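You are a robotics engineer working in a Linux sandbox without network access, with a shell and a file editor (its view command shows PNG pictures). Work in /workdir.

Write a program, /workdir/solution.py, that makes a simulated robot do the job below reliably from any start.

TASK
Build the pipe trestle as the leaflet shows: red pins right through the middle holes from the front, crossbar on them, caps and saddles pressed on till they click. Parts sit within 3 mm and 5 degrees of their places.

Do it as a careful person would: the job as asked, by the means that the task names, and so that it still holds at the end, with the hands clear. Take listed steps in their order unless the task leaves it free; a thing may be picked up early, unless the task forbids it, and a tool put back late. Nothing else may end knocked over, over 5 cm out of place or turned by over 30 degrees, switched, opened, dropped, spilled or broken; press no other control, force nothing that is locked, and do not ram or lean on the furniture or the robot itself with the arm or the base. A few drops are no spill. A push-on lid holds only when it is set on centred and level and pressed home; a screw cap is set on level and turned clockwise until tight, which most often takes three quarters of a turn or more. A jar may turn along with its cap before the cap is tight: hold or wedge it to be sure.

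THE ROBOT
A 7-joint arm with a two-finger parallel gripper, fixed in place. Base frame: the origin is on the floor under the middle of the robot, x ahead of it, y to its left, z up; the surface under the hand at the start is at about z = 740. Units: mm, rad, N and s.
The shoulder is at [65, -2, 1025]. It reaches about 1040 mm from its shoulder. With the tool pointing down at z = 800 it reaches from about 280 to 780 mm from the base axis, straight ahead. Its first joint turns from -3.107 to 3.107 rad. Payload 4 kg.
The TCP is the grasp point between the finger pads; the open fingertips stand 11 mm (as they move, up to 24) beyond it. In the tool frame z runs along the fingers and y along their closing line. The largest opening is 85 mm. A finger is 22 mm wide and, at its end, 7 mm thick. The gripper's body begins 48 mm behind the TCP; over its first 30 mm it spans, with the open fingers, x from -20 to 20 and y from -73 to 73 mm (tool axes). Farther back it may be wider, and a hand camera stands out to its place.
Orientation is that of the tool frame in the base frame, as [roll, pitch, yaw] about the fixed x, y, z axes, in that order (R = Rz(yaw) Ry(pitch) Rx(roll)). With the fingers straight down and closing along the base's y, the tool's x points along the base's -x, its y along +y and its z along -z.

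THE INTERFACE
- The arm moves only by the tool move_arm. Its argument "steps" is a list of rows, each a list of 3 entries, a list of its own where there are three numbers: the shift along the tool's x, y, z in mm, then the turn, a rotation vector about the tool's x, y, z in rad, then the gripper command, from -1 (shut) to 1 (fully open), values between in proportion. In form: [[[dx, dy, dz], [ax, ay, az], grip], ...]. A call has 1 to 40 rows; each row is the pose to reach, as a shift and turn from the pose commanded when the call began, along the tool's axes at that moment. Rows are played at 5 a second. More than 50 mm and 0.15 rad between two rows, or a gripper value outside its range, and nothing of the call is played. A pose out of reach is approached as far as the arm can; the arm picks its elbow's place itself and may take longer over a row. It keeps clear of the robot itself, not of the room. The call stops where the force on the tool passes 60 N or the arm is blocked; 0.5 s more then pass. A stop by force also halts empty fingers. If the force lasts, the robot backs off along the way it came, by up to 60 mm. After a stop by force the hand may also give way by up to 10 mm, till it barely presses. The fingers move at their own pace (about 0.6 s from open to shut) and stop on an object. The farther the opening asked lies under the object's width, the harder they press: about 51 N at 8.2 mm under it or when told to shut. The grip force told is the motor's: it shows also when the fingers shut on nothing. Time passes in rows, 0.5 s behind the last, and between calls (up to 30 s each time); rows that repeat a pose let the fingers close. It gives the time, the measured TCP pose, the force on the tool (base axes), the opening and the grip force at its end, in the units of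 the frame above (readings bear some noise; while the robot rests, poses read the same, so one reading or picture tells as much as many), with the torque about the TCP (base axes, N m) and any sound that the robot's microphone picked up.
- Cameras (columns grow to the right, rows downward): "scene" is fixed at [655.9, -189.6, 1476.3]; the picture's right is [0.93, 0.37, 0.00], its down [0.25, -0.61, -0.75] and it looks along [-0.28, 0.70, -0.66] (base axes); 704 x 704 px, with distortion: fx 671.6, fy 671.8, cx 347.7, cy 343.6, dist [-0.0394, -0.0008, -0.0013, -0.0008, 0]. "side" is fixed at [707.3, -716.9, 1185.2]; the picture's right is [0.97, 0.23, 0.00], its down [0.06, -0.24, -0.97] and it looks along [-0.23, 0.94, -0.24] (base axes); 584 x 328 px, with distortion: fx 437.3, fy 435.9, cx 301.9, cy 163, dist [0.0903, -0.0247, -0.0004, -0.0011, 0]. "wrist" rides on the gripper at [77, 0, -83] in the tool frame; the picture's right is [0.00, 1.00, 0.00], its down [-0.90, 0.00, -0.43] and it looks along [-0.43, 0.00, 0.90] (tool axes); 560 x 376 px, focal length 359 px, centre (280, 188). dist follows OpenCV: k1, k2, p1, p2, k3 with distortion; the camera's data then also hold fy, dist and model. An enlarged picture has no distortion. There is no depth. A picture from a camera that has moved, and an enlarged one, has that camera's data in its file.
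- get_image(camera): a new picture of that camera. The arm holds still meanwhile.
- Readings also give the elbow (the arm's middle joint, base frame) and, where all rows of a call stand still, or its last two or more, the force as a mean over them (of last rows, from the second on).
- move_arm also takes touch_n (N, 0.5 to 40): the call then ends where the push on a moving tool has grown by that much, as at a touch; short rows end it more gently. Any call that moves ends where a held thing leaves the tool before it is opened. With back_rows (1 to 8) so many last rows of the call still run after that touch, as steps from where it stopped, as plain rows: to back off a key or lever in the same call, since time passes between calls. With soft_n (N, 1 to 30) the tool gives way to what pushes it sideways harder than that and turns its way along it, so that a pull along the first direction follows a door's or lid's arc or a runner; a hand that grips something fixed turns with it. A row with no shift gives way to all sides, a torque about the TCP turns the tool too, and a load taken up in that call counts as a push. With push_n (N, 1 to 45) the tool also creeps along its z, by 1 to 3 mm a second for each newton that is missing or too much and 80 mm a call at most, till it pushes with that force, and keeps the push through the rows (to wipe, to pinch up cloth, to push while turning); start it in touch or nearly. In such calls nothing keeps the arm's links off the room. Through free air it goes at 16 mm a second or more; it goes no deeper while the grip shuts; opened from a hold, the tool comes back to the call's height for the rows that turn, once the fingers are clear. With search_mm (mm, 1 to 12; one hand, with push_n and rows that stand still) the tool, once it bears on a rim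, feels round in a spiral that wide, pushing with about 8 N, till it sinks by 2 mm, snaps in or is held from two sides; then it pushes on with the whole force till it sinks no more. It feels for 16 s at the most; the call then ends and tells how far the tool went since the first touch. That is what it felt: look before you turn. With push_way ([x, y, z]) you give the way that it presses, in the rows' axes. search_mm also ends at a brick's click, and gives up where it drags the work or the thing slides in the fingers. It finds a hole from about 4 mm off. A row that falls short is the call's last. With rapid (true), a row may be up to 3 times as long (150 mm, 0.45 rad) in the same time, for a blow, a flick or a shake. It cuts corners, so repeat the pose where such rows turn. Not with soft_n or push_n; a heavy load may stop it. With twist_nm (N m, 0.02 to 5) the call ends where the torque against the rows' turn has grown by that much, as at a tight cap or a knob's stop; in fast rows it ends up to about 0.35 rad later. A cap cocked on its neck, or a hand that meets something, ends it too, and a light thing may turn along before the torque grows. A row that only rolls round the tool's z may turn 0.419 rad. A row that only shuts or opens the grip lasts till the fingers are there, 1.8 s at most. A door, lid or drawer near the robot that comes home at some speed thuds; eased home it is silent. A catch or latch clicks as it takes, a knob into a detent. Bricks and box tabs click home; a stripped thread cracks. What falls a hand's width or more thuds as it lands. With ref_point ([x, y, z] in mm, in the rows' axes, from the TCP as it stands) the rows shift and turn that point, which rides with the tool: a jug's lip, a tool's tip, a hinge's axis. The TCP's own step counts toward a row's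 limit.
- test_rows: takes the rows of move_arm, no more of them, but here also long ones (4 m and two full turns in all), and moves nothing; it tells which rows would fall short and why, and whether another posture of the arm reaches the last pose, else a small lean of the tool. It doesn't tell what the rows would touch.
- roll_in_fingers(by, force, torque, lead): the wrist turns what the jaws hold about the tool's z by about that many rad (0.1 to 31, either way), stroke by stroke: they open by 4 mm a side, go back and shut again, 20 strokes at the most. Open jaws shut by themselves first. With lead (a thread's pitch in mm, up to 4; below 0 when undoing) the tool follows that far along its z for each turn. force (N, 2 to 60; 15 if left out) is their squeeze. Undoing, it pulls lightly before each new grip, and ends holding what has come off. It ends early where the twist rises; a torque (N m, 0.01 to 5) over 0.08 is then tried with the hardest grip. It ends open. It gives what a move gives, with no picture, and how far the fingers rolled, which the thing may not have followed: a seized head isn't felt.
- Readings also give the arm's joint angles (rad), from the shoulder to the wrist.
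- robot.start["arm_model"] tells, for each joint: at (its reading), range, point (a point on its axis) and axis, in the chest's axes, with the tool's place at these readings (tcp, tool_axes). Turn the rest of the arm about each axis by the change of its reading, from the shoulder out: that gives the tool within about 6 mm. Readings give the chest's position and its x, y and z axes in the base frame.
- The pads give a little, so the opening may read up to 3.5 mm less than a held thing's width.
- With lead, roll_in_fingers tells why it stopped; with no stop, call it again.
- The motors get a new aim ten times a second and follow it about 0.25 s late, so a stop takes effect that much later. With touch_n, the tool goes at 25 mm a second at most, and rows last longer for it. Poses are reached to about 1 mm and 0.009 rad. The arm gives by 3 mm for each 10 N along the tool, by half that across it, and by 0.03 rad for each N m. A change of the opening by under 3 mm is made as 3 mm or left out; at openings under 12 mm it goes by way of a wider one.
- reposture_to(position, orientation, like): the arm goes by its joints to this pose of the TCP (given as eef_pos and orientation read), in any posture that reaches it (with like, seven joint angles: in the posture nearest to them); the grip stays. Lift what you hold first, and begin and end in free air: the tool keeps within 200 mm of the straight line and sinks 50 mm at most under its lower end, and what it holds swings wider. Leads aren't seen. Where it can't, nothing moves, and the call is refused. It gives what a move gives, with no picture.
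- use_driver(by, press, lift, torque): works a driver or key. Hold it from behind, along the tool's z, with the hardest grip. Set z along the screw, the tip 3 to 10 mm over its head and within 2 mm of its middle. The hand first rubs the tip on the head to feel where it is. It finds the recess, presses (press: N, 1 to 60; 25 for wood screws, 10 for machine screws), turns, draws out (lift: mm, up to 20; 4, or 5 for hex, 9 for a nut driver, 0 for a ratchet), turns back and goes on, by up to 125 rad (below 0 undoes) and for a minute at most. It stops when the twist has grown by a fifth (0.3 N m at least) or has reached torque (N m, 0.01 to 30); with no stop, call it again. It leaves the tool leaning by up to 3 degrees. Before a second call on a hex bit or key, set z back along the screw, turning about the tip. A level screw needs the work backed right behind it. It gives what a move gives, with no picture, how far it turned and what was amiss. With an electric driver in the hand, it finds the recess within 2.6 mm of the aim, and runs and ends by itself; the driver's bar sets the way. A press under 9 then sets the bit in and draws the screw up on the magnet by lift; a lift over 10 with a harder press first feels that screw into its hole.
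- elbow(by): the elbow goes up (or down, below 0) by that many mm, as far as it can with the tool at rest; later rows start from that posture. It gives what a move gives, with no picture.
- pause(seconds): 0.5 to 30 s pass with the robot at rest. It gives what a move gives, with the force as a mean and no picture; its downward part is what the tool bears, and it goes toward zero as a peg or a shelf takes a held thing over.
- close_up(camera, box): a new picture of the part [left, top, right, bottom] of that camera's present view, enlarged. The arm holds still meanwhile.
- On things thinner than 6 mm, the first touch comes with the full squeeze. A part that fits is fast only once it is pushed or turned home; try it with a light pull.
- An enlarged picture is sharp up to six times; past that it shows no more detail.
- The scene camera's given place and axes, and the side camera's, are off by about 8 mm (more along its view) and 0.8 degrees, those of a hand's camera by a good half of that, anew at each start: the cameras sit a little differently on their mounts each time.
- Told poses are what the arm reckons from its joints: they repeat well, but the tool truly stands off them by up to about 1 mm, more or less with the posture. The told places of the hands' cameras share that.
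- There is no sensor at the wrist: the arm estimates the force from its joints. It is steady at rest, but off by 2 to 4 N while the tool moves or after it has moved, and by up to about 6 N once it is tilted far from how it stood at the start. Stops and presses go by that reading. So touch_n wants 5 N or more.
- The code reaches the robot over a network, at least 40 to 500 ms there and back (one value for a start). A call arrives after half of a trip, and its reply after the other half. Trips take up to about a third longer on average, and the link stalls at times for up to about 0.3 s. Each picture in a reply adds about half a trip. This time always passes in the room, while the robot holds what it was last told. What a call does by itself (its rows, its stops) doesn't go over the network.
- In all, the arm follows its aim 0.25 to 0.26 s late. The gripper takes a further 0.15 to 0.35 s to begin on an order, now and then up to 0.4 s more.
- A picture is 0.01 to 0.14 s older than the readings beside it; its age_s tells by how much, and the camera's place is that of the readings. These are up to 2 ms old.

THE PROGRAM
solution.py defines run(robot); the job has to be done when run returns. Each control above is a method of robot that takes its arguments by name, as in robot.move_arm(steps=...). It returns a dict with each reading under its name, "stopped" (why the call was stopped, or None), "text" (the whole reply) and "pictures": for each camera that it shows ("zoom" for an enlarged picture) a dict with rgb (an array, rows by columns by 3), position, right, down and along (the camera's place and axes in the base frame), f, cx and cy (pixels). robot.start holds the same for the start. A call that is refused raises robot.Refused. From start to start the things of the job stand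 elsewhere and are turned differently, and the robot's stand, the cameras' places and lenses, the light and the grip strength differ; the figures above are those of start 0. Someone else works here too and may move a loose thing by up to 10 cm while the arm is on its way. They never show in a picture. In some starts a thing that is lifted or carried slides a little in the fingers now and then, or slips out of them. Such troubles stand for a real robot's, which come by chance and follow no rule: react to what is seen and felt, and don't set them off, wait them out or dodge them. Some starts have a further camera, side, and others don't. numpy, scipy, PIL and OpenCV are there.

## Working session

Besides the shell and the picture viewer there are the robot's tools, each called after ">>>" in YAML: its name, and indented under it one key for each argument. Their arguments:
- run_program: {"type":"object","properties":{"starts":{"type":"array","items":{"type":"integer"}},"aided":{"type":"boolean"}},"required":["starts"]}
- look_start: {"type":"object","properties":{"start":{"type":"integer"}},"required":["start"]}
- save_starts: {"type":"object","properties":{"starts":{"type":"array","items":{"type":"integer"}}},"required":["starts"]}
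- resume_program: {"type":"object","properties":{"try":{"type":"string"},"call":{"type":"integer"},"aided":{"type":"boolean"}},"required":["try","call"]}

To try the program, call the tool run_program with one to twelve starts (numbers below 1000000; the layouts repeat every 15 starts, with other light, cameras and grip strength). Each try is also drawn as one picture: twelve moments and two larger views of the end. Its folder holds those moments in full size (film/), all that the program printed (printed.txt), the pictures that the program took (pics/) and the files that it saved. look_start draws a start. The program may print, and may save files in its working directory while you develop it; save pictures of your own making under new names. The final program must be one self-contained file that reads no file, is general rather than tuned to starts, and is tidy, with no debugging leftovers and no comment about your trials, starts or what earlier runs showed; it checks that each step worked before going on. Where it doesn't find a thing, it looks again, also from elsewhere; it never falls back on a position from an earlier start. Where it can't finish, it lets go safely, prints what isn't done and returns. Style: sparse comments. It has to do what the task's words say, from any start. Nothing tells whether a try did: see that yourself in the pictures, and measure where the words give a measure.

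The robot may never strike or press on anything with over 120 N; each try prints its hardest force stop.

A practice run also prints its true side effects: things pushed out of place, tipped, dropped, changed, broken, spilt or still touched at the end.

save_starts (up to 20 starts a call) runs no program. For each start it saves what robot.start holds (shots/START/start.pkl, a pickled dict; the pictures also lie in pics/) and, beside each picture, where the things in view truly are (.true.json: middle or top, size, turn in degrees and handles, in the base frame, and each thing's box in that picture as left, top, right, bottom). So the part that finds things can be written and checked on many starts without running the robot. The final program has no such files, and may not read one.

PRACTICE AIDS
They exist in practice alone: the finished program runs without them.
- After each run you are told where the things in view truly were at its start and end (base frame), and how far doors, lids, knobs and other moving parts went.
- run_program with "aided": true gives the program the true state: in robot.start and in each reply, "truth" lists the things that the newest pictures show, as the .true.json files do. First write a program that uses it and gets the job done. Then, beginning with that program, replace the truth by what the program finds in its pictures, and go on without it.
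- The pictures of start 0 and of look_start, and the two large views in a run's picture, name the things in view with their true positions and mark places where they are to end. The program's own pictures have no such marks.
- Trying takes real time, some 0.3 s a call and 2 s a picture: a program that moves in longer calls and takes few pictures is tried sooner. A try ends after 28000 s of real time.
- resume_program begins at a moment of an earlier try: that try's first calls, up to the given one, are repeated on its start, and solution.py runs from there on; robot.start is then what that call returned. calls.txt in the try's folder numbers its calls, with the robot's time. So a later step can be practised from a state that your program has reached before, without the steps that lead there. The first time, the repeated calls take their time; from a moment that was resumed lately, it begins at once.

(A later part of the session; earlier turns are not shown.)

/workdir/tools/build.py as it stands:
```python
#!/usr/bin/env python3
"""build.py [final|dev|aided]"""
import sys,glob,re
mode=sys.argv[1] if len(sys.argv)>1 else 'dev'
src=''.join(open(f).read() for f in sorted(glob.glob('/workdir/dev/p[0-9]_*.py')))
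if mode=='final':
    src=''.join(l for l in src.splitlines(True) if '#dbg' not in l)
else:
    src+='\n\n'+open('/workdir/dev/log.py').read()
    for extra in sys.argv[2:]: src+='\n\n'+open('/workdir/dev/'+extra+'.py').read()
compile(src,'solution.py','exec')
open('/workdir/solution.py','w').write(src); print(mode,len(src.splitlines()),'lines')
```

```bash
cd /workdir && tools/drops.sh 024 | cut -c1-700; ls runs/024_start127 | grep -vE "^(al|fit|study|scan|views)"; python3 tools/build.py dev drops
```

```text
== 024_start127 [486] cpu 84.07 The trestle is built.
  st1:403,-195,752/t5/0.75 pos [84]SLIP pos [138]<does not go in> st2:541,361,749/t0/0.87 [178]SLIP st3:563,112,761/t0/0.86 st4:630,-30,749/t0/0.79 pin(6 1 1.00) pin pin cro cap cap sad [413]SLIP st5:577,-367,756/t180/1.00 R446 st6:570,-211,760/t90/0.78 sad
== 024_start128 [285] cpu 48.57 The trestle is built.
  st1:689,268,756/t0/0.82 pos pos pin pin cro cap [204]<could not be gripped> cap sad sad
== 024_start129 [268] cpu 24.84 The trestle is built.
  pos pos pin pin cro cap cap sad sad sad
== 024_start130 [280] cpu 24.68 The trestle is built.
  pos pos pin pin cro cap cap [209]<could not be gripped> sad sad sad
== 024_start131 [375] cpu 56.14 The trestle is built.
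  pos [75]SLIP st1:359,577,755/t90/0.96 R275 st2:61,510,825/t0/0.94 [134]SLIP st3:x pos pin pin cro cap cap sad sad
== 024_start132 [255] cpu 23.65 The trestle is built.
  pos pos pin pin cro cap cap sad sad
== 024_start133 [277] cpu 30.59 The trestle is built.
  st1:572,84,755/t1/0.78 pos pos pin pin cro cap cap sad sad sad
== 024_start134 [296] cpu 48.32 The trestle is built.
  st1:676,-367,756/t0/0.93 pos pos pin pin [163]<could not be gripped> cro cap cap sad sad
== 024_start135 [283] cpu 36.60 The trestle is built.
  pos pos pin pin cro cap cap R110 st1:690,240,756/t0/0.83 sad sad
== 024_start136 [432] cpu 67.32 The trestle is built.
  pos [75]SLIP pos pin [148]SLIP st1:345,364,749/t0/0.79 [178]SLIP st2:333,401,749/t0/0.82 st3:x st4:x pin(6 2 1.00) pin cro cap cap sad R131 st5:600,360,756/t0/0.99 sad
== 024_start137 [340] cpu 38.98 The trestle is built.
  pos pos pin(5 2 1.00) pin [129]<is not where it was> pin(6 2 1.00) pin cro cap cap sad sad R130 st1:600,60,756/t0/0.97 sad
== 024_start138 [305] cpu 25.66 The trestle is built.
  st1:575,334,825/t0/0.89 pos pos pin pin cro [187]<could not be gripped> cap cap sad sad sad
calls.txt
film
film.png
log.txt
pics
printed.txt
solution.py
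dev 1942 lines
```

>>> run_program:
  starts: [300,301,302,303,304,305,306,307]
  aided: true

```text
start 300: the program ran to its end; ended at 1533 s after 609 calls; force stops 0; side effects: none; picture: runs/025_start300/film.png
truly, at the start (base frame, mm): trestle foot middle [503.0, 413.0, 767.0], turned -131.0 degrees; sleeved crossbar middle [372.0, 602.0, 758.0], turned -73.0 degrees; trestle post middle [349.0, 409.0, 825.0], turned -137.0 degrees; locking pin middle [552.0, 274.0, 755.0], turned -59.0 degrees; trestle post middle [191.0, 669.0, 825.0], turned -108.0 degrees; locking pin middle [582.0, 223.0, 755.0], turned -59.0 degrees; post cap middle [592.0, 366.0, 750.0], turned -29.0 degrees; pipe saddle middle [667.0, 394.0, 755.0], turned -46.0 degrees; post cap middle [674.0, 313.0, 750.0], turned 116.0 degrees; pipe saddle middle [756.0, 399.0, 755.0], turned -146.0 degrees
truly, at the end (base frame, mm): trestle foot middle [503.0, 413.0, 767.0], turned -131.0 degrees; sleeved crossbar middle [504.0, 414.0, 869.0], turned -131.0 degrees; trestle post middle [569.0, 489.0, 837.0], turned -131.0 degrees; locking pin middle [560.0, 497.0, 846.0], turned -131.0 degrees; trestle post middle [438.0, 337.0, 837.0], turned -131.0 degrees; locking pin middle [430.0, 346.0, 846.0], turned -131.0 degrees; post cap middle [438.0, 337.0, 921.0], turned 139.0 degrees; pipe saddle middle [481.0, 386.0, 883.0], turned 49.0 degrees; post cap middle [569.0, 489.0, 921.0], turned 139.0 degrees; pipe saddle middle [528.0, 440.0, 883.0], turned -130.0 degrees; pin rest middle [564.0, 247.0, 748.0], turned -59.0 degrees
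truly, parts that move: brown sample box lid flap turns from 90 (shut) to 0 (open) degrees: 0 at the start, 0 to 0 on the way, 0 at the end; brown sample box left lid wing turns from 90 (shut) to 0 (open) degrees: 0 at the start, 0 to 0 on the way, 0 at the end; brown sample box lid turns from 90 (shut) to 0 (open) degrees: 0 at the start, 0 to 0 on the way, 0 at the end; brown sample box right lid wing turns from 90 (shut) to 0 (open) degrees: 0 at the start, 0 to 0 on the way, 0 at the end
left post: the post slipped out of the fingers
crossbar: the crossbar slipped out of the fingers
crossbar: the crossbar slipped out of the fingers
crossbar: the crossbar slipped out of the fingers
left cap: the cap slipped out of the fingers
left cap: the cap did not stay where it was put
left cap: the cap slipped out of the fingers
right saddle: the saddle slipped out of the fingers
The trestle is built.

start 301: the program ran to its end; ended at 1219 s after 567 calls; force stops 0; side effects: none; picture: runs/025_start301/film.png
truly, at the start (base frame, mm): trestle foot middle [368.0, 491.0, 767.0], turned 138.0 degrees; sleeved crossbar middle [106.0, 583.0, 758.0], turned -40.0 degrees; trestle post middle [275.0, 399.0, 825.0], turned -101.0 degrees; locking pin middle [427.0, 222.0, 755.0], turned -65.0 degrees; trestle post middle [269.0, 714.0, 825.0], turned -109.0 degrees; locking pin middle [453.0, 167.0, 755.0], turned -65.0 degrees; post cap middle [549.0, 282.0, 750.0], turned -109.0 degrees; pipe saddle middle [592.0, 421.0, 755.0], turned -64.0 degrees; post cap middle [577.0, 216.0, 750.0], turned -47.0 degrees; pipe saddle middle [685.0, 434.0, 755.0], turned -74.0 degrees; pin rest middle [437.0, 193.0, 748.0], turned -65.0 degrees; leaflet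 middle [542.0, 737.0, 873.0], turned -30.0 degrees
truly, at the end (base frame, mm): trestle foot middle [368.0, 491.0, 767.0], turned 138.0 degrees; sleeved crossbar middle [367.0, 491.0, 869.0], turned -42.0 degrees; trestle post middle [293.0, 558.0, 837.0], turned -132.0 degrees; locking pin middle [450.0, 432.0, 846.0], turned 137.0 degrees; trestle post middle [442.0, 424.0, 837.0], turned -132.0 degrees; locking pin middle [301.0, 567.0, 846.0], turned -43.0 degrees; post cap middle [442.0, 424.0, 921.0], turned -132.0 degrees; pipe saddle middle [394.0, 466.0, 883.0], turned -42.0 degrees; post cap middle [293.0, 558.0, 921.0], turned -42.0 degrees; pipe saddle middle [340.0, 515.0, 883.0], turned -42.0 degrees; pin rest middle [437.0, 193.0, 748.0], turned -65.0 degrees
truly, parts that move: brown sample box lid flap turns from 90 (shut) to 0 (open) degrees: 0 at the start, 0 to 0 on the way, 0 at the end; brown sample box left lid wing turns from 90 (shut) to 0 (open) degrees: 0 at the start, 0 to 0 on the way, 0 at the end; brown sample box lid turns from 90 (shut) to 0 (open) degrees: 0 at the start, 0 to 0 on the way, 0 at the end
left post: the hand did not get to its place
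left post: the post did not stay where it was put
left post: the post slipped out of the fingers
left pin: the pin slipped out of the fingers
left pin: the pin slipped out of the fingers
right pin: the pin slipped out of the fingers
right pin: the pin slipped out of the fingers
left cap: the cap slipped out of the fingers
The trestle is built.

start 302: the program ran to its end; ended at 1003 s after 490 calls; force stops 0; side effects: none; picture: runs/025_start302/film.png
truly, at the start (base frame, mm): trestle foot middle [509.0, 475.0, 767.0], turned 133.0 degrees; sleeved crossbar middle [214.0, 430.0, 758.0], turned -53.0 degrees; trestle post middle [345.0, 511.0, 825.0], turned -67.0 degrees; locking pin middle [565.0, 180.0, 755.0], turned 161.0 degrees; trestle post middle [388.0, 241.0, 825.0], turned 133.0 degrees; locking pin middle [624.0, 152.0, 755.0], turned -47.0 degrees; post cap middle [692.0, 208.0, 750.0], turned -52.0 degrees; pipe saddle middle [712.0, 345.0, 755.0], turned -33.0 degrees; post cap middle [711.0, 123.0, 750.0], turned -10.0 degrees; pipe saddle middle [784.0, 283.0, 755.0], turned -64.0 degrees; pin rest middle [601.0, 172.0, 748.0], turned -47.0 degrees
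truly, at the end (base frame, mm): trestle foot middle [508.0, 474.0, 767.0], turned 133.0 degrees; sleeved crossbar middle [508.0, 474.0, 869.0], turned -47.0 degrees; trestle post middle [439.0, 547.0, 837.0], turned -47.0 degrees; locking pin middle [585.0, 409.0, 846.0], turned 134.0 degrees; trestle post middle [576.0, 401.0, 837.0], turned 133.0 degrees; locking pin middle [448.0, 555.0, 846.0], turned 133.0 degrees; post cap middle [576.0, 401.0, 921.0], turned 43.0 degrees; pipe saddle middle [532.0, 448.0, 883.0], turned 133.0 degrees; post cap middle [439.0, 547.0, 921.0], turned 43.0 degrees; pipe saddle middle [483.0, 500.0, 883.0], turned -47.0 degrees
truly, parts that move: brown sample box lid flap turns from 90 (shut) to 0 (open) degrees: 0 at the start, 0 to 0 on the way, 0 at the end; brown sample box lid turns from 90 (shut) to 0 (open) degrees: 0 at the start, 0 to 0 on the way, 0 at the end; brown sample box left lid wing turns from 90 (shut) to 0 (open) degrees: 0 at the start, 0 to 0 on the way, 0 at the end; brown sample box right lid wing turns from 90 (shut) to 0 (open) degrees: 0 at the start, 0 to 0 on the way, 0 at the end
right pin: the pin is not where it was
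left cap: the cap slipped out of the fingers
left saddle: the saddle slipped out of the fingers
right saddle: the saddle slipped out of the fingers
The trestle is built.

start 303: the program ran to its end; ended at 903 s after 452 calls; force stops 0; side effects: none; picture: runs/025_start303/film.png
truly, at the start (base frame, mm): trestle foot middle [552.0, 112.0, 767.0], turned -114.0 degrees; sleeved crossbar middle [375.0, 335.0, 758.0], turned -80.0 degrees; trestle post middle [374.0, -17.0, 825.0], turned -109.0 degrees; locking pin middle [404.0, -174.0, 755.0], turned -100.0 degrees; trestle post middle [575.0, 333.0, 825.0], turned 66.0 degrees; locking pin middle [393.0, -233.0, 755.0], turned -100.0 degrees; post cap middle [548.0, -172.0, 750.0], turned -78.0 degrees; pipe saddle middle [649.0, -168.0, 755.0], turned 179.0 degrees; post cap middle [605.0, -249.0, 750.0], turned -72.0 degrees; pipe saddle middle [689.0, -230.0, 755.0], turned -86.0 degrees
truly, at the end (base frame, mm): trestle foot middle [552.0, 112.0, 767.0], turned -114.0 degrees; sleeved crossbar middle [552.0, 113.0, 868.0], turned -114.0 degrees; trestle post middle [511.0, 21.0, 837.0], turned -114.0 degrees; locking pin middle [490.0, 32.0, 846.0], turned 64.0 degrees; trestle post middle [593.0, 204.0, 837.0], turned -24.0 degrees; locking pin middle [582.0, 209.0, 846.0], turned -115.0 degrees; post cap middle [593.0, 204.0, 921.0], turned -114.0 degrees; pipe saddle middle [567.0, 145.0, 883.0], turned -114.0 degrees; post cap middle [511.0, 21.0, 921.0], turned -114.0 degrees; pipe saddle middle [538.0, 80.0, 882.0], turned 66.0 degrees; leaflet middle [814.0, 35.0, 873.0], turned -81.0 degrees
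truly, parts that move: brown sample box lid flap turns from 90 (shut) to 0 (open) degrees: 0 at the start, 0 to 0 on the way, 0 at the end; brown sample box lid turns from 90 (shut) to 0 (open) degrees: 0 at the start, 0 to 0 on the way, 0 at the end; brown sample box right lid wing turns from 90 (shut) to 0 (open) degrees: 0 at the start, 0 to 0 on the way, 0 at the end
left post: the post slipped out of the fingers
left pin: the pin slipped out of the fingers
crossbar: the crossbar slipped out of the fingers
left cap: the cap could not be gripped
right cap: the cap slipped out of the fingers
The trestle is built.

start 304: the program ran to its end; ended at 1398 s after 615 calls; force stops 0; side effects: tr pin0 on the floor; picture: runs/025_start304/film.png
truly, at the start (base frame, mm): trestle foot middle [451.0, 326.0, 767.0], turned 136.0 degrees; sleeved crossbar middle [227.0, 370.0, 758.0], turned 127.0 degrees; trestle post middle [217.0, 266.0, 825.0], turned -104.0 degrees; locking pin middle [545.0, 99.0, 755.0], turned -72.0 degrees; trestle post middle [283.0, 506.0, 825.0], turned 162.0 degrees; locking pin middle [564.0, 42.0, 755.0], turned -72.0 degrees; post cap middle [648.0, 170.0, 750.0], turned 177.0 degrees; pipe saddle middle [687.0, 231.0, 755.0], turned 55.0 degrees; post cap middle [743.0, 181.0, 750.0], turned -73.0 degrees; pipe saddle middle [782.0, 281.0, 755.0], turned -10.0 degrees; pin rest middle [551.0, 69.0, 748.0], turned -72.0 degrees; nut carton middle [781.0, -60.0, 749.0], turned 42.0 degrees; washer carton middle [859.0, 18.0, 749.0], turned 42.0 degrees; brown sample box lid flap middle [876.0, -113.0, 741.0], turned to 0.0 degrees (shut 90.0, open 0.0)
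truly, at the end (base frame, mm): trestle foot middle [451.0, 326.0, 767.0], turned 136.0 degrees; sleeved crossbar middle [227.0, 370.0, 758.0], turned 127.0 degrees; trestle post middle [379.0, 395.0, 837.0], turned -44.0 degrees; locking pin middle [253.0, -358.0, 9.0], turned -64.0 degrees; trestle post middle [523.0, 257.0, 837.0], turned 136.0 degrees; locking pin middle [532.0, 266.0, 846.0], turned 137.0 degrees; post cap middle [648.0, 170.0, 750.0], turned 177.0 degrees; pipe saddle middle [687.0, 231.0, 755.0], turned 55.0 degrees; post cap middle [743.0, 181.0, 750.0], turned -73.0 degrees; pipe saddle middle [782.0, 281.0, 755.0], turned -10.0 degrees
truly, parts that move: brown sample box lid flap turns from 90 (shut) to 0 (open) degrees: 0 at the start, 0 to 0 on the way, 0 at the end; brown sample box lid turns from 90 (shut) to 0 (open) degrees: 0 at the start, 0 to 0 on the way, 0 at the end; brown sample box left lid wing turns from 90 (shut) to 0 (open) degrees: 0 at the start, 0 to 0 on the way, 0 at the end; brown sample box right lid wing turns from 90 (shut) to 0 (open) degrees: 0 at the start, 0 to 0 on the way, 0 at the end
left post: the post slipped out of the fingers
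left post: the post slipped out of the fingers
left post: the post slipped out of the fingers
left post: the post slipped out of the fingers
left post: the post did not stay where it was put
left pin: the pin slipped out of the fingers
left pin: the pin slipped out of the fingers
right pin: the pin is not to be seen
right pin: the pin is not to be seen
right pin: the pin is not to be seen
Stopped: the right pin could not be fitted. Not done: right pin, crossbar, left cap, right cap, left saddle, right saddle

start 305: the program ran to its end; ended at 1486 s after 686 calls; force stops 0; side effects: none; picture: runs/025_start305/film.png
truly, at the start (base frame, mm): trestle foot middle [516.0, 384.0, 767.0], turned -109.0 degrees; sleeved crossbar middle [256.0, 499.0, 758.0], turned 180.0 degrees; trestle post middle [308.0, 658.0, 825.0], turned -166.0 degrees; locking pin middle [571.0, 146.0, 755.0], turned -42.0 degrees; trestle post middle [192.0, 682.0, 825.0], turned 22.0 degrees; locking pin middle [615.0, 105.0, 755.0], turned -42.0 degrees; post cap middle [680.0, 286.0, 750.0], turned 119.0 degrees; pipe saddle middle [720.0, 345.0, 755.0], turned -37.0 degrees; post cap middle [642.0, 242.0, 750.0], turned -67.0 degrees; pipe saddle middle [803.0, 308.0, 755.0], turned -68.0 degrees
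truly, at the end (base frame, mm): trestle foot middle [516.0, 384.0, 767.0], turned -109.0 degrees; sleeved crossbar middle [516.0, 385.0, 869.0], turned -109.0 degrees; trestle post middle [484.0, 290.0, 837.0], turned -19.0 degrees; locking pin middle [537.0, 483.0, 846.0], turned 72.0 degrees; trestle post middle [548.0, 479.0, 837.0], turned -19.0 degrees; locking pin middle [473.0, 293.0, 846.0], turned -107.0 degrees; post cap middle [548.0, 479.0, 921.0], turned -109.0 degrees; pipe saddle middle [528.0, 419.0, 883.0], turned 71.0 degrees; post cap middle [484.0, 290.0, 921.0], turned -19.0 degrees; pipe saddle middle [505.0, 351.0, 883.0], turned -108.0 degrees; pin rest middle [591.0, 123.0, 748.0], turned -42.0 degrees
truly, parts that move: brown sample box lid flap turns from 90 (shut) to 0 (open) degrees: 0 at the start, 0 to 0 on the way, 0 at the end; brown sample box left lid wing turns from 90 (shut) to 0 (open) degrees: 0 at the start, 0 to 0 on the way, 0 at the end; brown sample box lid turns from 90 (shut) to 0 (open) degrees: 0 at the start, 0 to 0 on the way, 0 at the end; brown sample box right lid wing turns from 90 (shut) to 0 (open) degrees: 0 at the start, 0 to 0 on the way, 0 at the end
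left post: the post slipped out of the fingers
left post: the post is not where it was
left pin: the pin slipped out of the fingers
crossbar: the crossbar slipped out of the fingers
left cap: the cap slipped out of the fingers
right saddle: the saddle slipped out of the fingers
The trestle is built.

start 306: the program ran to its end; ended at 1264 s after 602 calls; force stops 0; side effects: none; picture: runs/025_start306/film.png
truly, at the start (base frame, mm): trestle foot middle [391.0, 511.0, 767.0], turned 131.0 degrees; sleeved crossbar middle [285.0, 441.0, 758.0], turned 128.0 degrees; trestle post middle [599.0, 448.0, 825.0], turned -4.0 degrees; locking pin middle [524.0, 213.0, 755.0], turned -21.0 degrees; trestle post middle [255.0, 373.0, 825.0], turned -114.0 degrees; locking pin middle [580.0, 192.0, 755.0], turned -21.0 degrees; post cap middle [617.0, 290.0, 750.0], turned -35.0 degrees; pipe saddle middle [511.0, 345.0, 755.0], turned -129.0 degrees; post cap middle [731.0, 280.0, 750.0], turned -48.0 degrees; pipe saddle middle [690.0, 362.0, 755.0], turned -70.0 degrees; pin rest middle [551.0, 199.0, 748.0], turned -21.0 degrees; nut carton middle [781.0, 81.0, 749.0], turned 42.0 degrees; brown sample box left lid wing middle [861.0, -112.0, 741.0], turned to 0.0 degrees (shut 90.0, open 0.0); brown sample box lid flap middle [876.0, 29.0, 741.0], turned to 0.0 degrees (shut 90.0, open 0.0)
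truly, at the end (base frame, mm): trestle foot middle [391.0, 511.0, 767.0], turned 131.0 degrees; sleeved crossbar middle [391.0, 512.0, 869.0], turned 131.0 degrees; trestle post middle [457.0, 436.0, 837.0], turned 41.0 degrees; locking pin middle [466.0, 443.0, 846.0], turned 130.0 degrees; trestle post middle [326.0, 586.0, 837.0], turned -139.0 degrees; locking pin middle [334.0, 594.0, 846.0], turned 132.0 degrees; post cap middle [457.0, 436.0, 921.0], turned -49.0 degrees; pipe saddle middle [414.0, 484.0, 883.0], turned 131.0 degrees; post cap middle [326.0, 586.0, 921.0], turned -49.0 degrees; pipe saddle middle [367.0, 538.0, 883.0], turned -49.0 degrees
truly, parts that move: brown sample box left lid wing turns from 90 (shut) to 0 (open) degrees: 0 at the start, 0 to 0 on the way, 0 at the end; brown sample box lid flap turns from 90 (shut) to 0 (open) degrees: 0 at the start, 0 to 0 on the way, 0 at the end; brown sample box right lid wing turns from 90 (shut) to 0 (open) degrees: 0 at the start, 0 to 0 on the way, 0 at the end; brown sample box lid turns from 90 (shut) to 0 (open) degrees: 0 at the start, 0 to 0 on the way, 0 at the end
left post: the post slipped out of the fingers
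crossbar: the crossbar slipped out of the fingers
right cap: the cap slipped out of the fingers
left saddle: the saddle slipped out of the fingers
right saddle: the saddle slipped out of the fingers
The trestle is built.

start 307: the program ran to its end; ended at 4260 s after 1128 calls; force stops 0; side effects: none; picture: runs/025_start307/film.png
truly, at the start (base frame, mm): trestle foot middle [548.0, 97.0, 767.0], turned 67.0 degrees; sleeved crossbar middle [400.0, 275.0, 758.0], turned -86.0 degrees; trestle post middle [363.0, 107.0, 825.0], turned -19.0 degrees; locking pin middle [402.0, -196.0, 755.0], turned -90.0 degrees; trestle post middle [504.0, 296.0, 825.0], turned 148.0 degrees; locking pin middle [402.0, -256.0, 755.0], turned -90.0 degrees; post cap middle [489.0, -240.0, 750.0], turned -118.0 degrees; pipe saddle middle [594.0, -191.0, 755.0], turned -77.0 degrees; post cap middle [471.0, -336.0, 750.0], turned -98.0 degrees; pipe saddle middle [633.0, -321.0, 755.0], turned -97.0 degrees; leaflet middle [800.0, -62.0, 873.0], turned -94.0 degrees; pin rest middle [399.0, -226.0, 748.0], turned -90.0 degrees
truly, at the end (base frame, mm): trestle foot middle [548.0, 97.0, 767.0], turned 67.0 degrees; sleeved crossbar middle [400.0, 275.0, 758.0], turned -86.0 degrees; trestle post middle [363.0, 107.0, 825.0], turned -19.0 degrees; locking pin middle [402.0, -196.0, 755.0], turned -90.0 degrees; trestle post middle [504.0, 296.0, 825.0], turned 148.0 degrees; locking pin middle [402.0, -256.0, 755.0], turned -90.0 degrees; post cap middle [489.0, -240.0, 750.0], turned -118.0 degrees; pipe saddle middle [594.0, -191.0, 755.0], turned -77.0 degrees; post cap middle [471.0, -336.0, 750.0], turned -98.0 degrees; pipe saddle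 middle [633.0, -321.0, 755.0], turned -97.0 degrees
truly, parts that move: brown sample box lid flap turns from 90 (shut) to 0 (open) degrees: 0 at the start, 0 to 0 on the way, 0 at the end; brown sample box right lid wing turns from 90 (shut) to 0 (open) degrees: 0 at the start, 0 to 0 on the way, 0 at the end; brown sample box lid turns from 90 (shut) to 0 (open) degrees: 0 at the start, 0 to 0 on the way, 0 at the end; brown sample box right back ear turns from 90 (shut) to 0 (open) degrees: 0 at the start, 0 to 0 on the way, 0 at the end; brown sample box left lid wing turns from 90 (shut) to 0 (open) degrees: 0 at the start, 0 to 0 on the way, 0 at the end
left post: the post is not to be seen
left post: the post is not to be seen
left post: the arm was stopped on its way
left post: the arm was stopped on its way
left post: the post is not to be seen
Stopped: the left post could not be fitted. Not done: left post, right post, left pin, right pin, crossbar, left cap, right cap, left saddle, right saddle
```

```bash
cd /workdir && tools/drops.sh 025 | cut -c1-420; grep -v "  mv " runs/025_start307/log.txt | head -42 | cut -c1-260
```

```text
== 025_start300 [609] cpu 279.60 The trestle is built.
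  st1:667,393,756/t0/0.94 st2:756,399,756/t0/0.95 
  [67]DROP post@330,369,879 [70]SLIP pos pos pin pin 
  [189]DROP crossbar@391,380,967 [192]SLIP st3:356,408,758/t180/0.61 R499 [221]SLIP st4:367,405,758/t180/0.66 R473 [250]SLIP st5:376,419,758/t180/0.69 R450 st6:202,566,758/t90/0.75 R223 st7:164,627,758/t0/0.85 cro 
  [358]DROP cap@503,399,948 [361]SLIP st8:403,460,750/t180/0.91 R526 st9:x [399]<did not stay where it was put> st10:232,381,754/t64/0.86 [428]SLIP st11:342,474,754/t64/0.85 R224 st12:330,480,750/t0/0.91 cap cap R110 st13:691,241,756/t0/0.97 sad 
  [578]DROP saddle@481,386,918 [581]SLIP st14:481,386,884/t3/0.90 sad sad
== 025_start301 [567] cpu 220.53 The trestle is built.
  [54]<the hand did not get to its place> st1:x [68]<did not stay where it was put> 
  [89]DROP post@319,643,906 [92]SLIP pos pos [182]SLIP 
  [202]DROP pin@330,273,948 [205]SLIP st2:255,342,749/t0/0.82 pin [260]SLIP [283]SLIP st3:317,368,749/t0/0.81 pin(6 2 1.00) pin cro 
  [406]DROP cap@437,392,959 [409]SLIP st4:314,302,754/t64/0.92 R200 st5:510,299,750/t0/0.96 cap cap sad R131 st6:600,361,754/t0/0.99 sad
== 025_start302 [490] cpu 78.15 The trestle is built.
  pos pos pin(5 2 1.00) pin [126]<is not where it was> pin(6 2 1.00) pin cro 
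  [215]DROP cap@520,286,955 [218]SLIP st1:x st2:576,402,932/t5/0.39 st3:x st4:x cap cap 
  [365]DROP saddle@452,336,968 [368]SLIP st5:447,315,758/t70/0.87 sad sad R130 st6:601,61,756/t0/0.86 [457]SLIP sad
== 025_start303 [452] cpu 124.07 The trestle is built.
  st1:394,-233,754/t0/0.92 
  [65]DROP post@593,203,897 [68]SLIP st2:593,204,837/t0/0.86 pos pos 
  [117]DROP pin@432,-150,804 [120]SLIP st3:346,-108,749/t0/0.81 st4:453,-356,749/t0/0.87 pin pin 
  [235]DROP crossbar@553,112,945 [238]SLIP st5:552,112,868/t3/0.86 st6:x st7:x cro [316]<could not be gripped> cap 
  [360]DROP cap@514,-96,831 [363]SLIP cap sad sad sad
== 025_start304 [615] cpu 192.33 Stopped: the right pin could not be fitted. Not done: right pin, crossbar, left cap, right cap, left saddle, right saddle
  [53]SLIP st1:518,351,766/t95/0.68 R376 [83]SLIP st2:518,350,764/t95/0.68 R376 
  [109]DROP post@657,17,851 [112]SLIP st3:667,21,755/t90/0.76 R269 [152]SLIP st4:662,-65,755/t90/0.89 R371 st5:660,-90,755/t90/0.80 R263 st6:x [223]<did not stay where it was put> pos pos 
  [284]DROP pin@584,124,804 [287]SLIP st7:455,158,750/t0/0.89 [321]SLIP st8:564,299,845/t16/0.14 pin [427]<is not to be seen> st9:382,398,849/t12/0.14 st10:x st11:x [517]<is not to be seen> st12:396,412,839/t10/0.18 st13:x st14:x [614]<is not to be seen>
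== 025_start305 [686] cpu 178.38 The trestle is built.
  
  [55]DROP post@505,483,910 [58]SLIP st1:635,388,762/t94/0.89 st2:719,326,756/t0/0.76 R399 st3:690,0,755/t90/0.88 R278 [109]<is not where it was> st4:740,27,755/t90/0.88 st5:x st6:x st7:x R300 st8:690,0,825/t0/0.84 pos(0 0 0.61) pos 
  [263]DROP pin@547,476,959 [266]SLIP st9:446,514,749/t0/0.88 pin pin 
  [356]DROP crossbar@470,348,968 [359]SLIP st10:417,400,766/t90/0.84 R227 st11:227,535,758/t0/0.81 cro 
  [442]DROP cap@595,360,929 [445]SLIP st12:545,477,938/t4/0.37 st13:562,576,750/t180/0.89 st14:423,540,750/t180/0.92 R523 st15:353,454,754/t64/0.93 cap cap sad R150 st16:720,149,755/t1/0.92 
  [643]DROP saddle@615,332,972 [646]SLIP st17:719,387,756/t0/0.90 sad
== 025_start306 [602] cpu 145.49 The trestle is built.
  
  [55]DROP post@403,474,852 [58]SLIP st1:404,476,837/t0/0.91 pos pos pin pin(6 2 1.00) pin 
  [219]DROP crossbar@297,527,967 [222]SLIP cro cap 
  [293]DROP cap@303,567,952 [296]SLIP st2:323,583,929/t30/0.90 cap 
  [346]DROP saddle@511,344,839 [349]SLIP st3:566,261,759/t170/0.99 R422 st4:600,90,760/t90/0.90 sad sad R111 st5:630,360,756/t0/0.99 [473]SLIP st6:662,407,756/t180/0.91 R630 st7:541,300,758/t90/0.83 R343 st8:600,91,758/t90/0.90 R252 st9:660,180,756/t0/0.98 sad sad
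== 025_start307 [1128] cpu 3397.29 Stopped: the left post could not be fitted. Not done: left post, right post, left pin, right pin, crossbar, left cap, right cap, left saddle, right saddle
  st1:x st2:x st3:x st4:x st5:x st6:x st7:x st8:x st9:x st10:x st11:x st12:x st13:x st14:x st15:x st16:x st17:x st18:x st19:x st20:x st21:x st22:x st23:x st24:x st25:x st26:x st27:x st28:x st29:x st30:x st31:x [370]<is not to be seen> st32:500,-0,880/t2/0.32 st33:x st34:x st35:x st36:x st37:x st38:x st39:x st40:x st41:x st42:x st43:x st44:x st45:x st46:x st47:x st48:x st49:x st50:x st51:x st52:x st53:x st54:x st55:x 
[3] search foot 0.50/0.75/67 0.39/0.76/70 0.33/0.61/35 0.33/0.49/8 best foot (547.2 105.7 783.0) yaw 66.7 tilt 0.0 sc 0.76 ev 71
[24] views 10
[24] search foot 0.61/0.66/189 0.48/0.62/128 0.42/0.60/135 0.40/0.55/73 best foot (535.0 92.6 770.6) yaw 66.5 tilt 0.0 sc 0.66 ev 189
[24] fit#1 foot (534.0 92.4 767.0) yaw 66.4 tilt 0.0 sc 0.56 ev 136 true [548.0, 97.0, 767.0] 67.0
[24] search leaflet 0.57/0.76/58 best leaflet (771.7 -57.6 872.5) yaw -93.9 tilt 60.0 sc 0.76 ev 58
[41] views 7
[41] mount 10 [-23.82  -5.26   4.65] [-0.83  6.2   0.53] foot (538.2 92.2 767.0) yaw 67.1 tilt 0.0 sc 0.50 ev 96
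[41] search crossbar 0.46/0.52/136 0.28/0.44/-10 0.24/0.35/-88 0.23/0.29/-179 0.23/0.29/-166 0.22/0.27/-354 best crossbar (394.1 267.5 758.0) yaw 92.8 tilt 0.0 sc 0.52 ev 136
[41] search post 0.37/0.36/-36 0.35/0.36/-50 0.32/0.36/-34 0.29/0.23/-67 0.28/0.38/-9 0.28/0.40/-8 best post (303.4 500.9 825.0) yaw 0.3 tilt 180.0 sc 0.40 ev -8
[41] search pin 0.39/0.42/-1 0.38/0.62/11 0.37/0.43/-2 0.37/0.27/-32 0.34/0.36/-5 0.34/0.31/-2 best pin (527.9 -471.6 755.0) yaw 82.7 tilt 0.0 sc 0.62 ev 12
[41] search saddle 0.69/0.40/-15 0.49/0.27/-74 0.43/0.34/-27 0.39/0.27/-61 0.37/0.41/-3 0.34/0.19/-104 best saddle (550.6 -491.3 755.5) yaw -2.8 tilt 0.0 sc 0.41 ev -4
[41] search cap 0.44/0.55/15 0.36/0.43/-4 0.30/0.36/-9 0.28/0.30/-25 0.28/0.49/5 0.27/0.21/-34 best cap (459.7 -334.2 750.5) yaw 81.0 tilt 0.0 sc 0.55 ev 15
[41] search crossbar 0.46/0.52/134 0.43/0.52/131 0.42/0.45/0 0.39/0.39/-55 0.37/0.34/-108 0.37/0.32/-237 0.35/0.30/-228 0.35/0.31/-232 0.28/0.44/-7 0.27/0.44/-3 0.25/0.28/-193 0.24/0.31/-119 best crossbar (394.1 267.5 758.0) yaw 92.8 tilt 0.0 sc 0.52 ev 134
[41] search crossbar 0.44/0.51/113 0.44/0.51/113 0.40/0.51/116 0.40/0.43/-3 0.39/0.45/-2 0.39/0.52/126 0.38/0.51/122 0.37/0.32/-121 0.36/0.36/-60 0.35/0.45/0 0.35/0.40/-47 0.35/0.41/-14 0.35/0.48/3 0.34/0.38/-67 best crossbar (394.0 269.6 758.0) yaw 92.8 tilt 
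[48] views 3
[48] search crossbar 0.55/0.47/10 0.52/0.45/-1 0.51/0.37/-52 0.49/0.31/-32 0.47/0.45/3 0.47/0.40/-18 0.46/0.29/-40 0.46/0.30/-128 0.46/0.28/-57 0.45/0.41/-18 0.44/0.37/-50 0.44/0.31/-177 best crossbar (398.5 276.7 782.4) yaw 95.0 tilt 5.4 sc 0.47 ev 11
[48] study#1 crossbar [394. 267. 758.] -> None true [400. 275. 758.] [237.0, 37.0, 36.0]
[56] views 3
[56] search crossbar 0.23/0.22/-78 0.22/0.20/-180 0.22/0.20/-176 0.21/0.22/-104 0.21/0.20/-80 0.21/0.20/-81 0.21/0.20/-135 0.21/0.20/-86 0.21/0.19/-194 0.21/0.24/-67 0.21/0.21/-154 0.21/0.22/-101 best crossbar (651.0 -687.2 838.7) yaw 99.0 tilt 92.6 sc 0.24 ev
[56] study#2 crossbar [ 687. -652.  808.] -> None true [400. 275. 758.] [237.0, 37.0, 36.0]
[56] search post 0.51/0.47/13 0.51/0.48/25 0.48/0.51/43 0.46/0.47/13 0.41/0.38/-28 0.40/0.37/-31 0.37/0.34/-44 0.36/0.34/-65 0.35/0.39/-41 0.35/0.39/-22 0.34/0.32/-17 0.33/0.37/-26 best post (393.8 268.1 757.7) yaw -177.1 tilt 90.3 sc 0.51 ev 43
[56] search post 0.51/0.49/30 0.51/0.43/-18 0.50/0.50/40 0.48/0.45/-2 0.46/0.39/-61 0.44/0.48/23 0.42/0.39/-80 0.42/0.38/-66 0.40/0.39/-63 0.39/0.37/-84 0.38/0.40/-30 0.38/0.39/-54 0.38/0.34/-96 0.37/0.39/-53 best post (393.7 267.5 757.5) yaw 3.0 tilt 90.5 sc 
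[66] views 3
[66] search post 0.50/0.39/-28 0.49/0.40/-12 0.49/0.41/-10 0.48/0.42/-7 0.48/0.41/-10 0.48/0.35/-58 0.46/0.42/-10 0.46/0.42/-9 0.44/0.36/-43 0.43/0.39/-28 0.43/0.38/-33 0.42/0.36/-43 best post (397.7 299.7 783.8) yaw -175.0 tilt 86.3 sc 0.42 ev -7
[66] study#3 post [394. 268. 758.] -> None true [363. 107. 825.] [30.0, 30.0, 170.0] true [504. 296. 825.] [30.0, 30.0, 170.0]
[66] search pin 0.42/0.57/11 0.42/0.42/0 0.40/0.43/-2 0.39/0.66/5 0.39/0.47/2 0.39/0.40/-2 0.39/0.66/8 0.38/0.60/8 0.37/0.43/0 0.37/0.31/-26 0.36/0.29/-30 0.36/0.44/0 best pin (440.6 -472.9 760.1) yaw 86.7 tilt 10.6 sc 0.57 ev 11
[66] blotch pin [ 468. -482.  754.] 0.32
[66] blotch pin [ 363. -257.  754.] 0.21
[76] views 3
[76] study#4 pin [ 468. -482.  754.] -> None true [ 402. -196.  755.] [18.0, 83.0, 18.0] true [ 402. -256.  755.] [18.0, 83.0, 18.0]
[85] views 3
[85] study#5 pin [ 366. -253.  760.] -> None true [ 402. -196.  755.] [18.0, 83.0, 18.0] true [ 402. -256.  755.] [18.0, 83.0, 18.0]
[85] search saddle 0.71/0.55/21 0.69/0.48/5 0.65/0.75/51 0.57/0.75/51 0.56/0.51/12 0.51/0.51/18 0.49/0.27/-74 0.47/0.19/-104 0.46/0.52/34 0.45/0.54/29 0.45/0.57/24 0.45/0.41/-14 0.44/0.51/27 0.44/0.23/-72 best saddle (621.9 -314.9 775.5) yaw 82.5 tilt 1.2 sc 0
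[85] blotch saddle [ 621. -323.  754.] 0.57
[85] blotch saddle [ 591. -200.  754.] 0.52
[93] views 3
[93] study#6 saddle [ 621. -323.  754.] -> None true [ 594. -191.  755.] [40.0, 37.0, 31.0] true [ 633. -321.  755.] [40.0, 37.0, 31.0]
[102] views 3
[102] study#7 saddle [ 591. -200.  754.] -> None true [ 594. -191.  755.] [40.0, 37.0, 31.0] true [ 633. -321.  755.] [40.0, 37.0, 31.0]
[102] search cap 0.48/0.46/0 0.47/0.59/21 0.45/0.32/-14 0.44/0.60/23 0.44/0.59/21 0.42/0.50/2 0.38/0.37/-7 0.36/0.44/-2 0.36/0.28/-19 0.36/0.53/7 0.36/0.42/-4 0.36/0.45/0 0.35/0.59/21 0.34/0.46/0 best cap (460.2 -331.8 750.5) yaw 80.8 tilt 0.0 sc 0.60 ev 23
[102] blotch cap [ 459. -338.  754.] 0.50
[102] blotch cap [ 480. -248.  754.] 0.47
```

View /workdir/runs/025_start307/views1.jpg

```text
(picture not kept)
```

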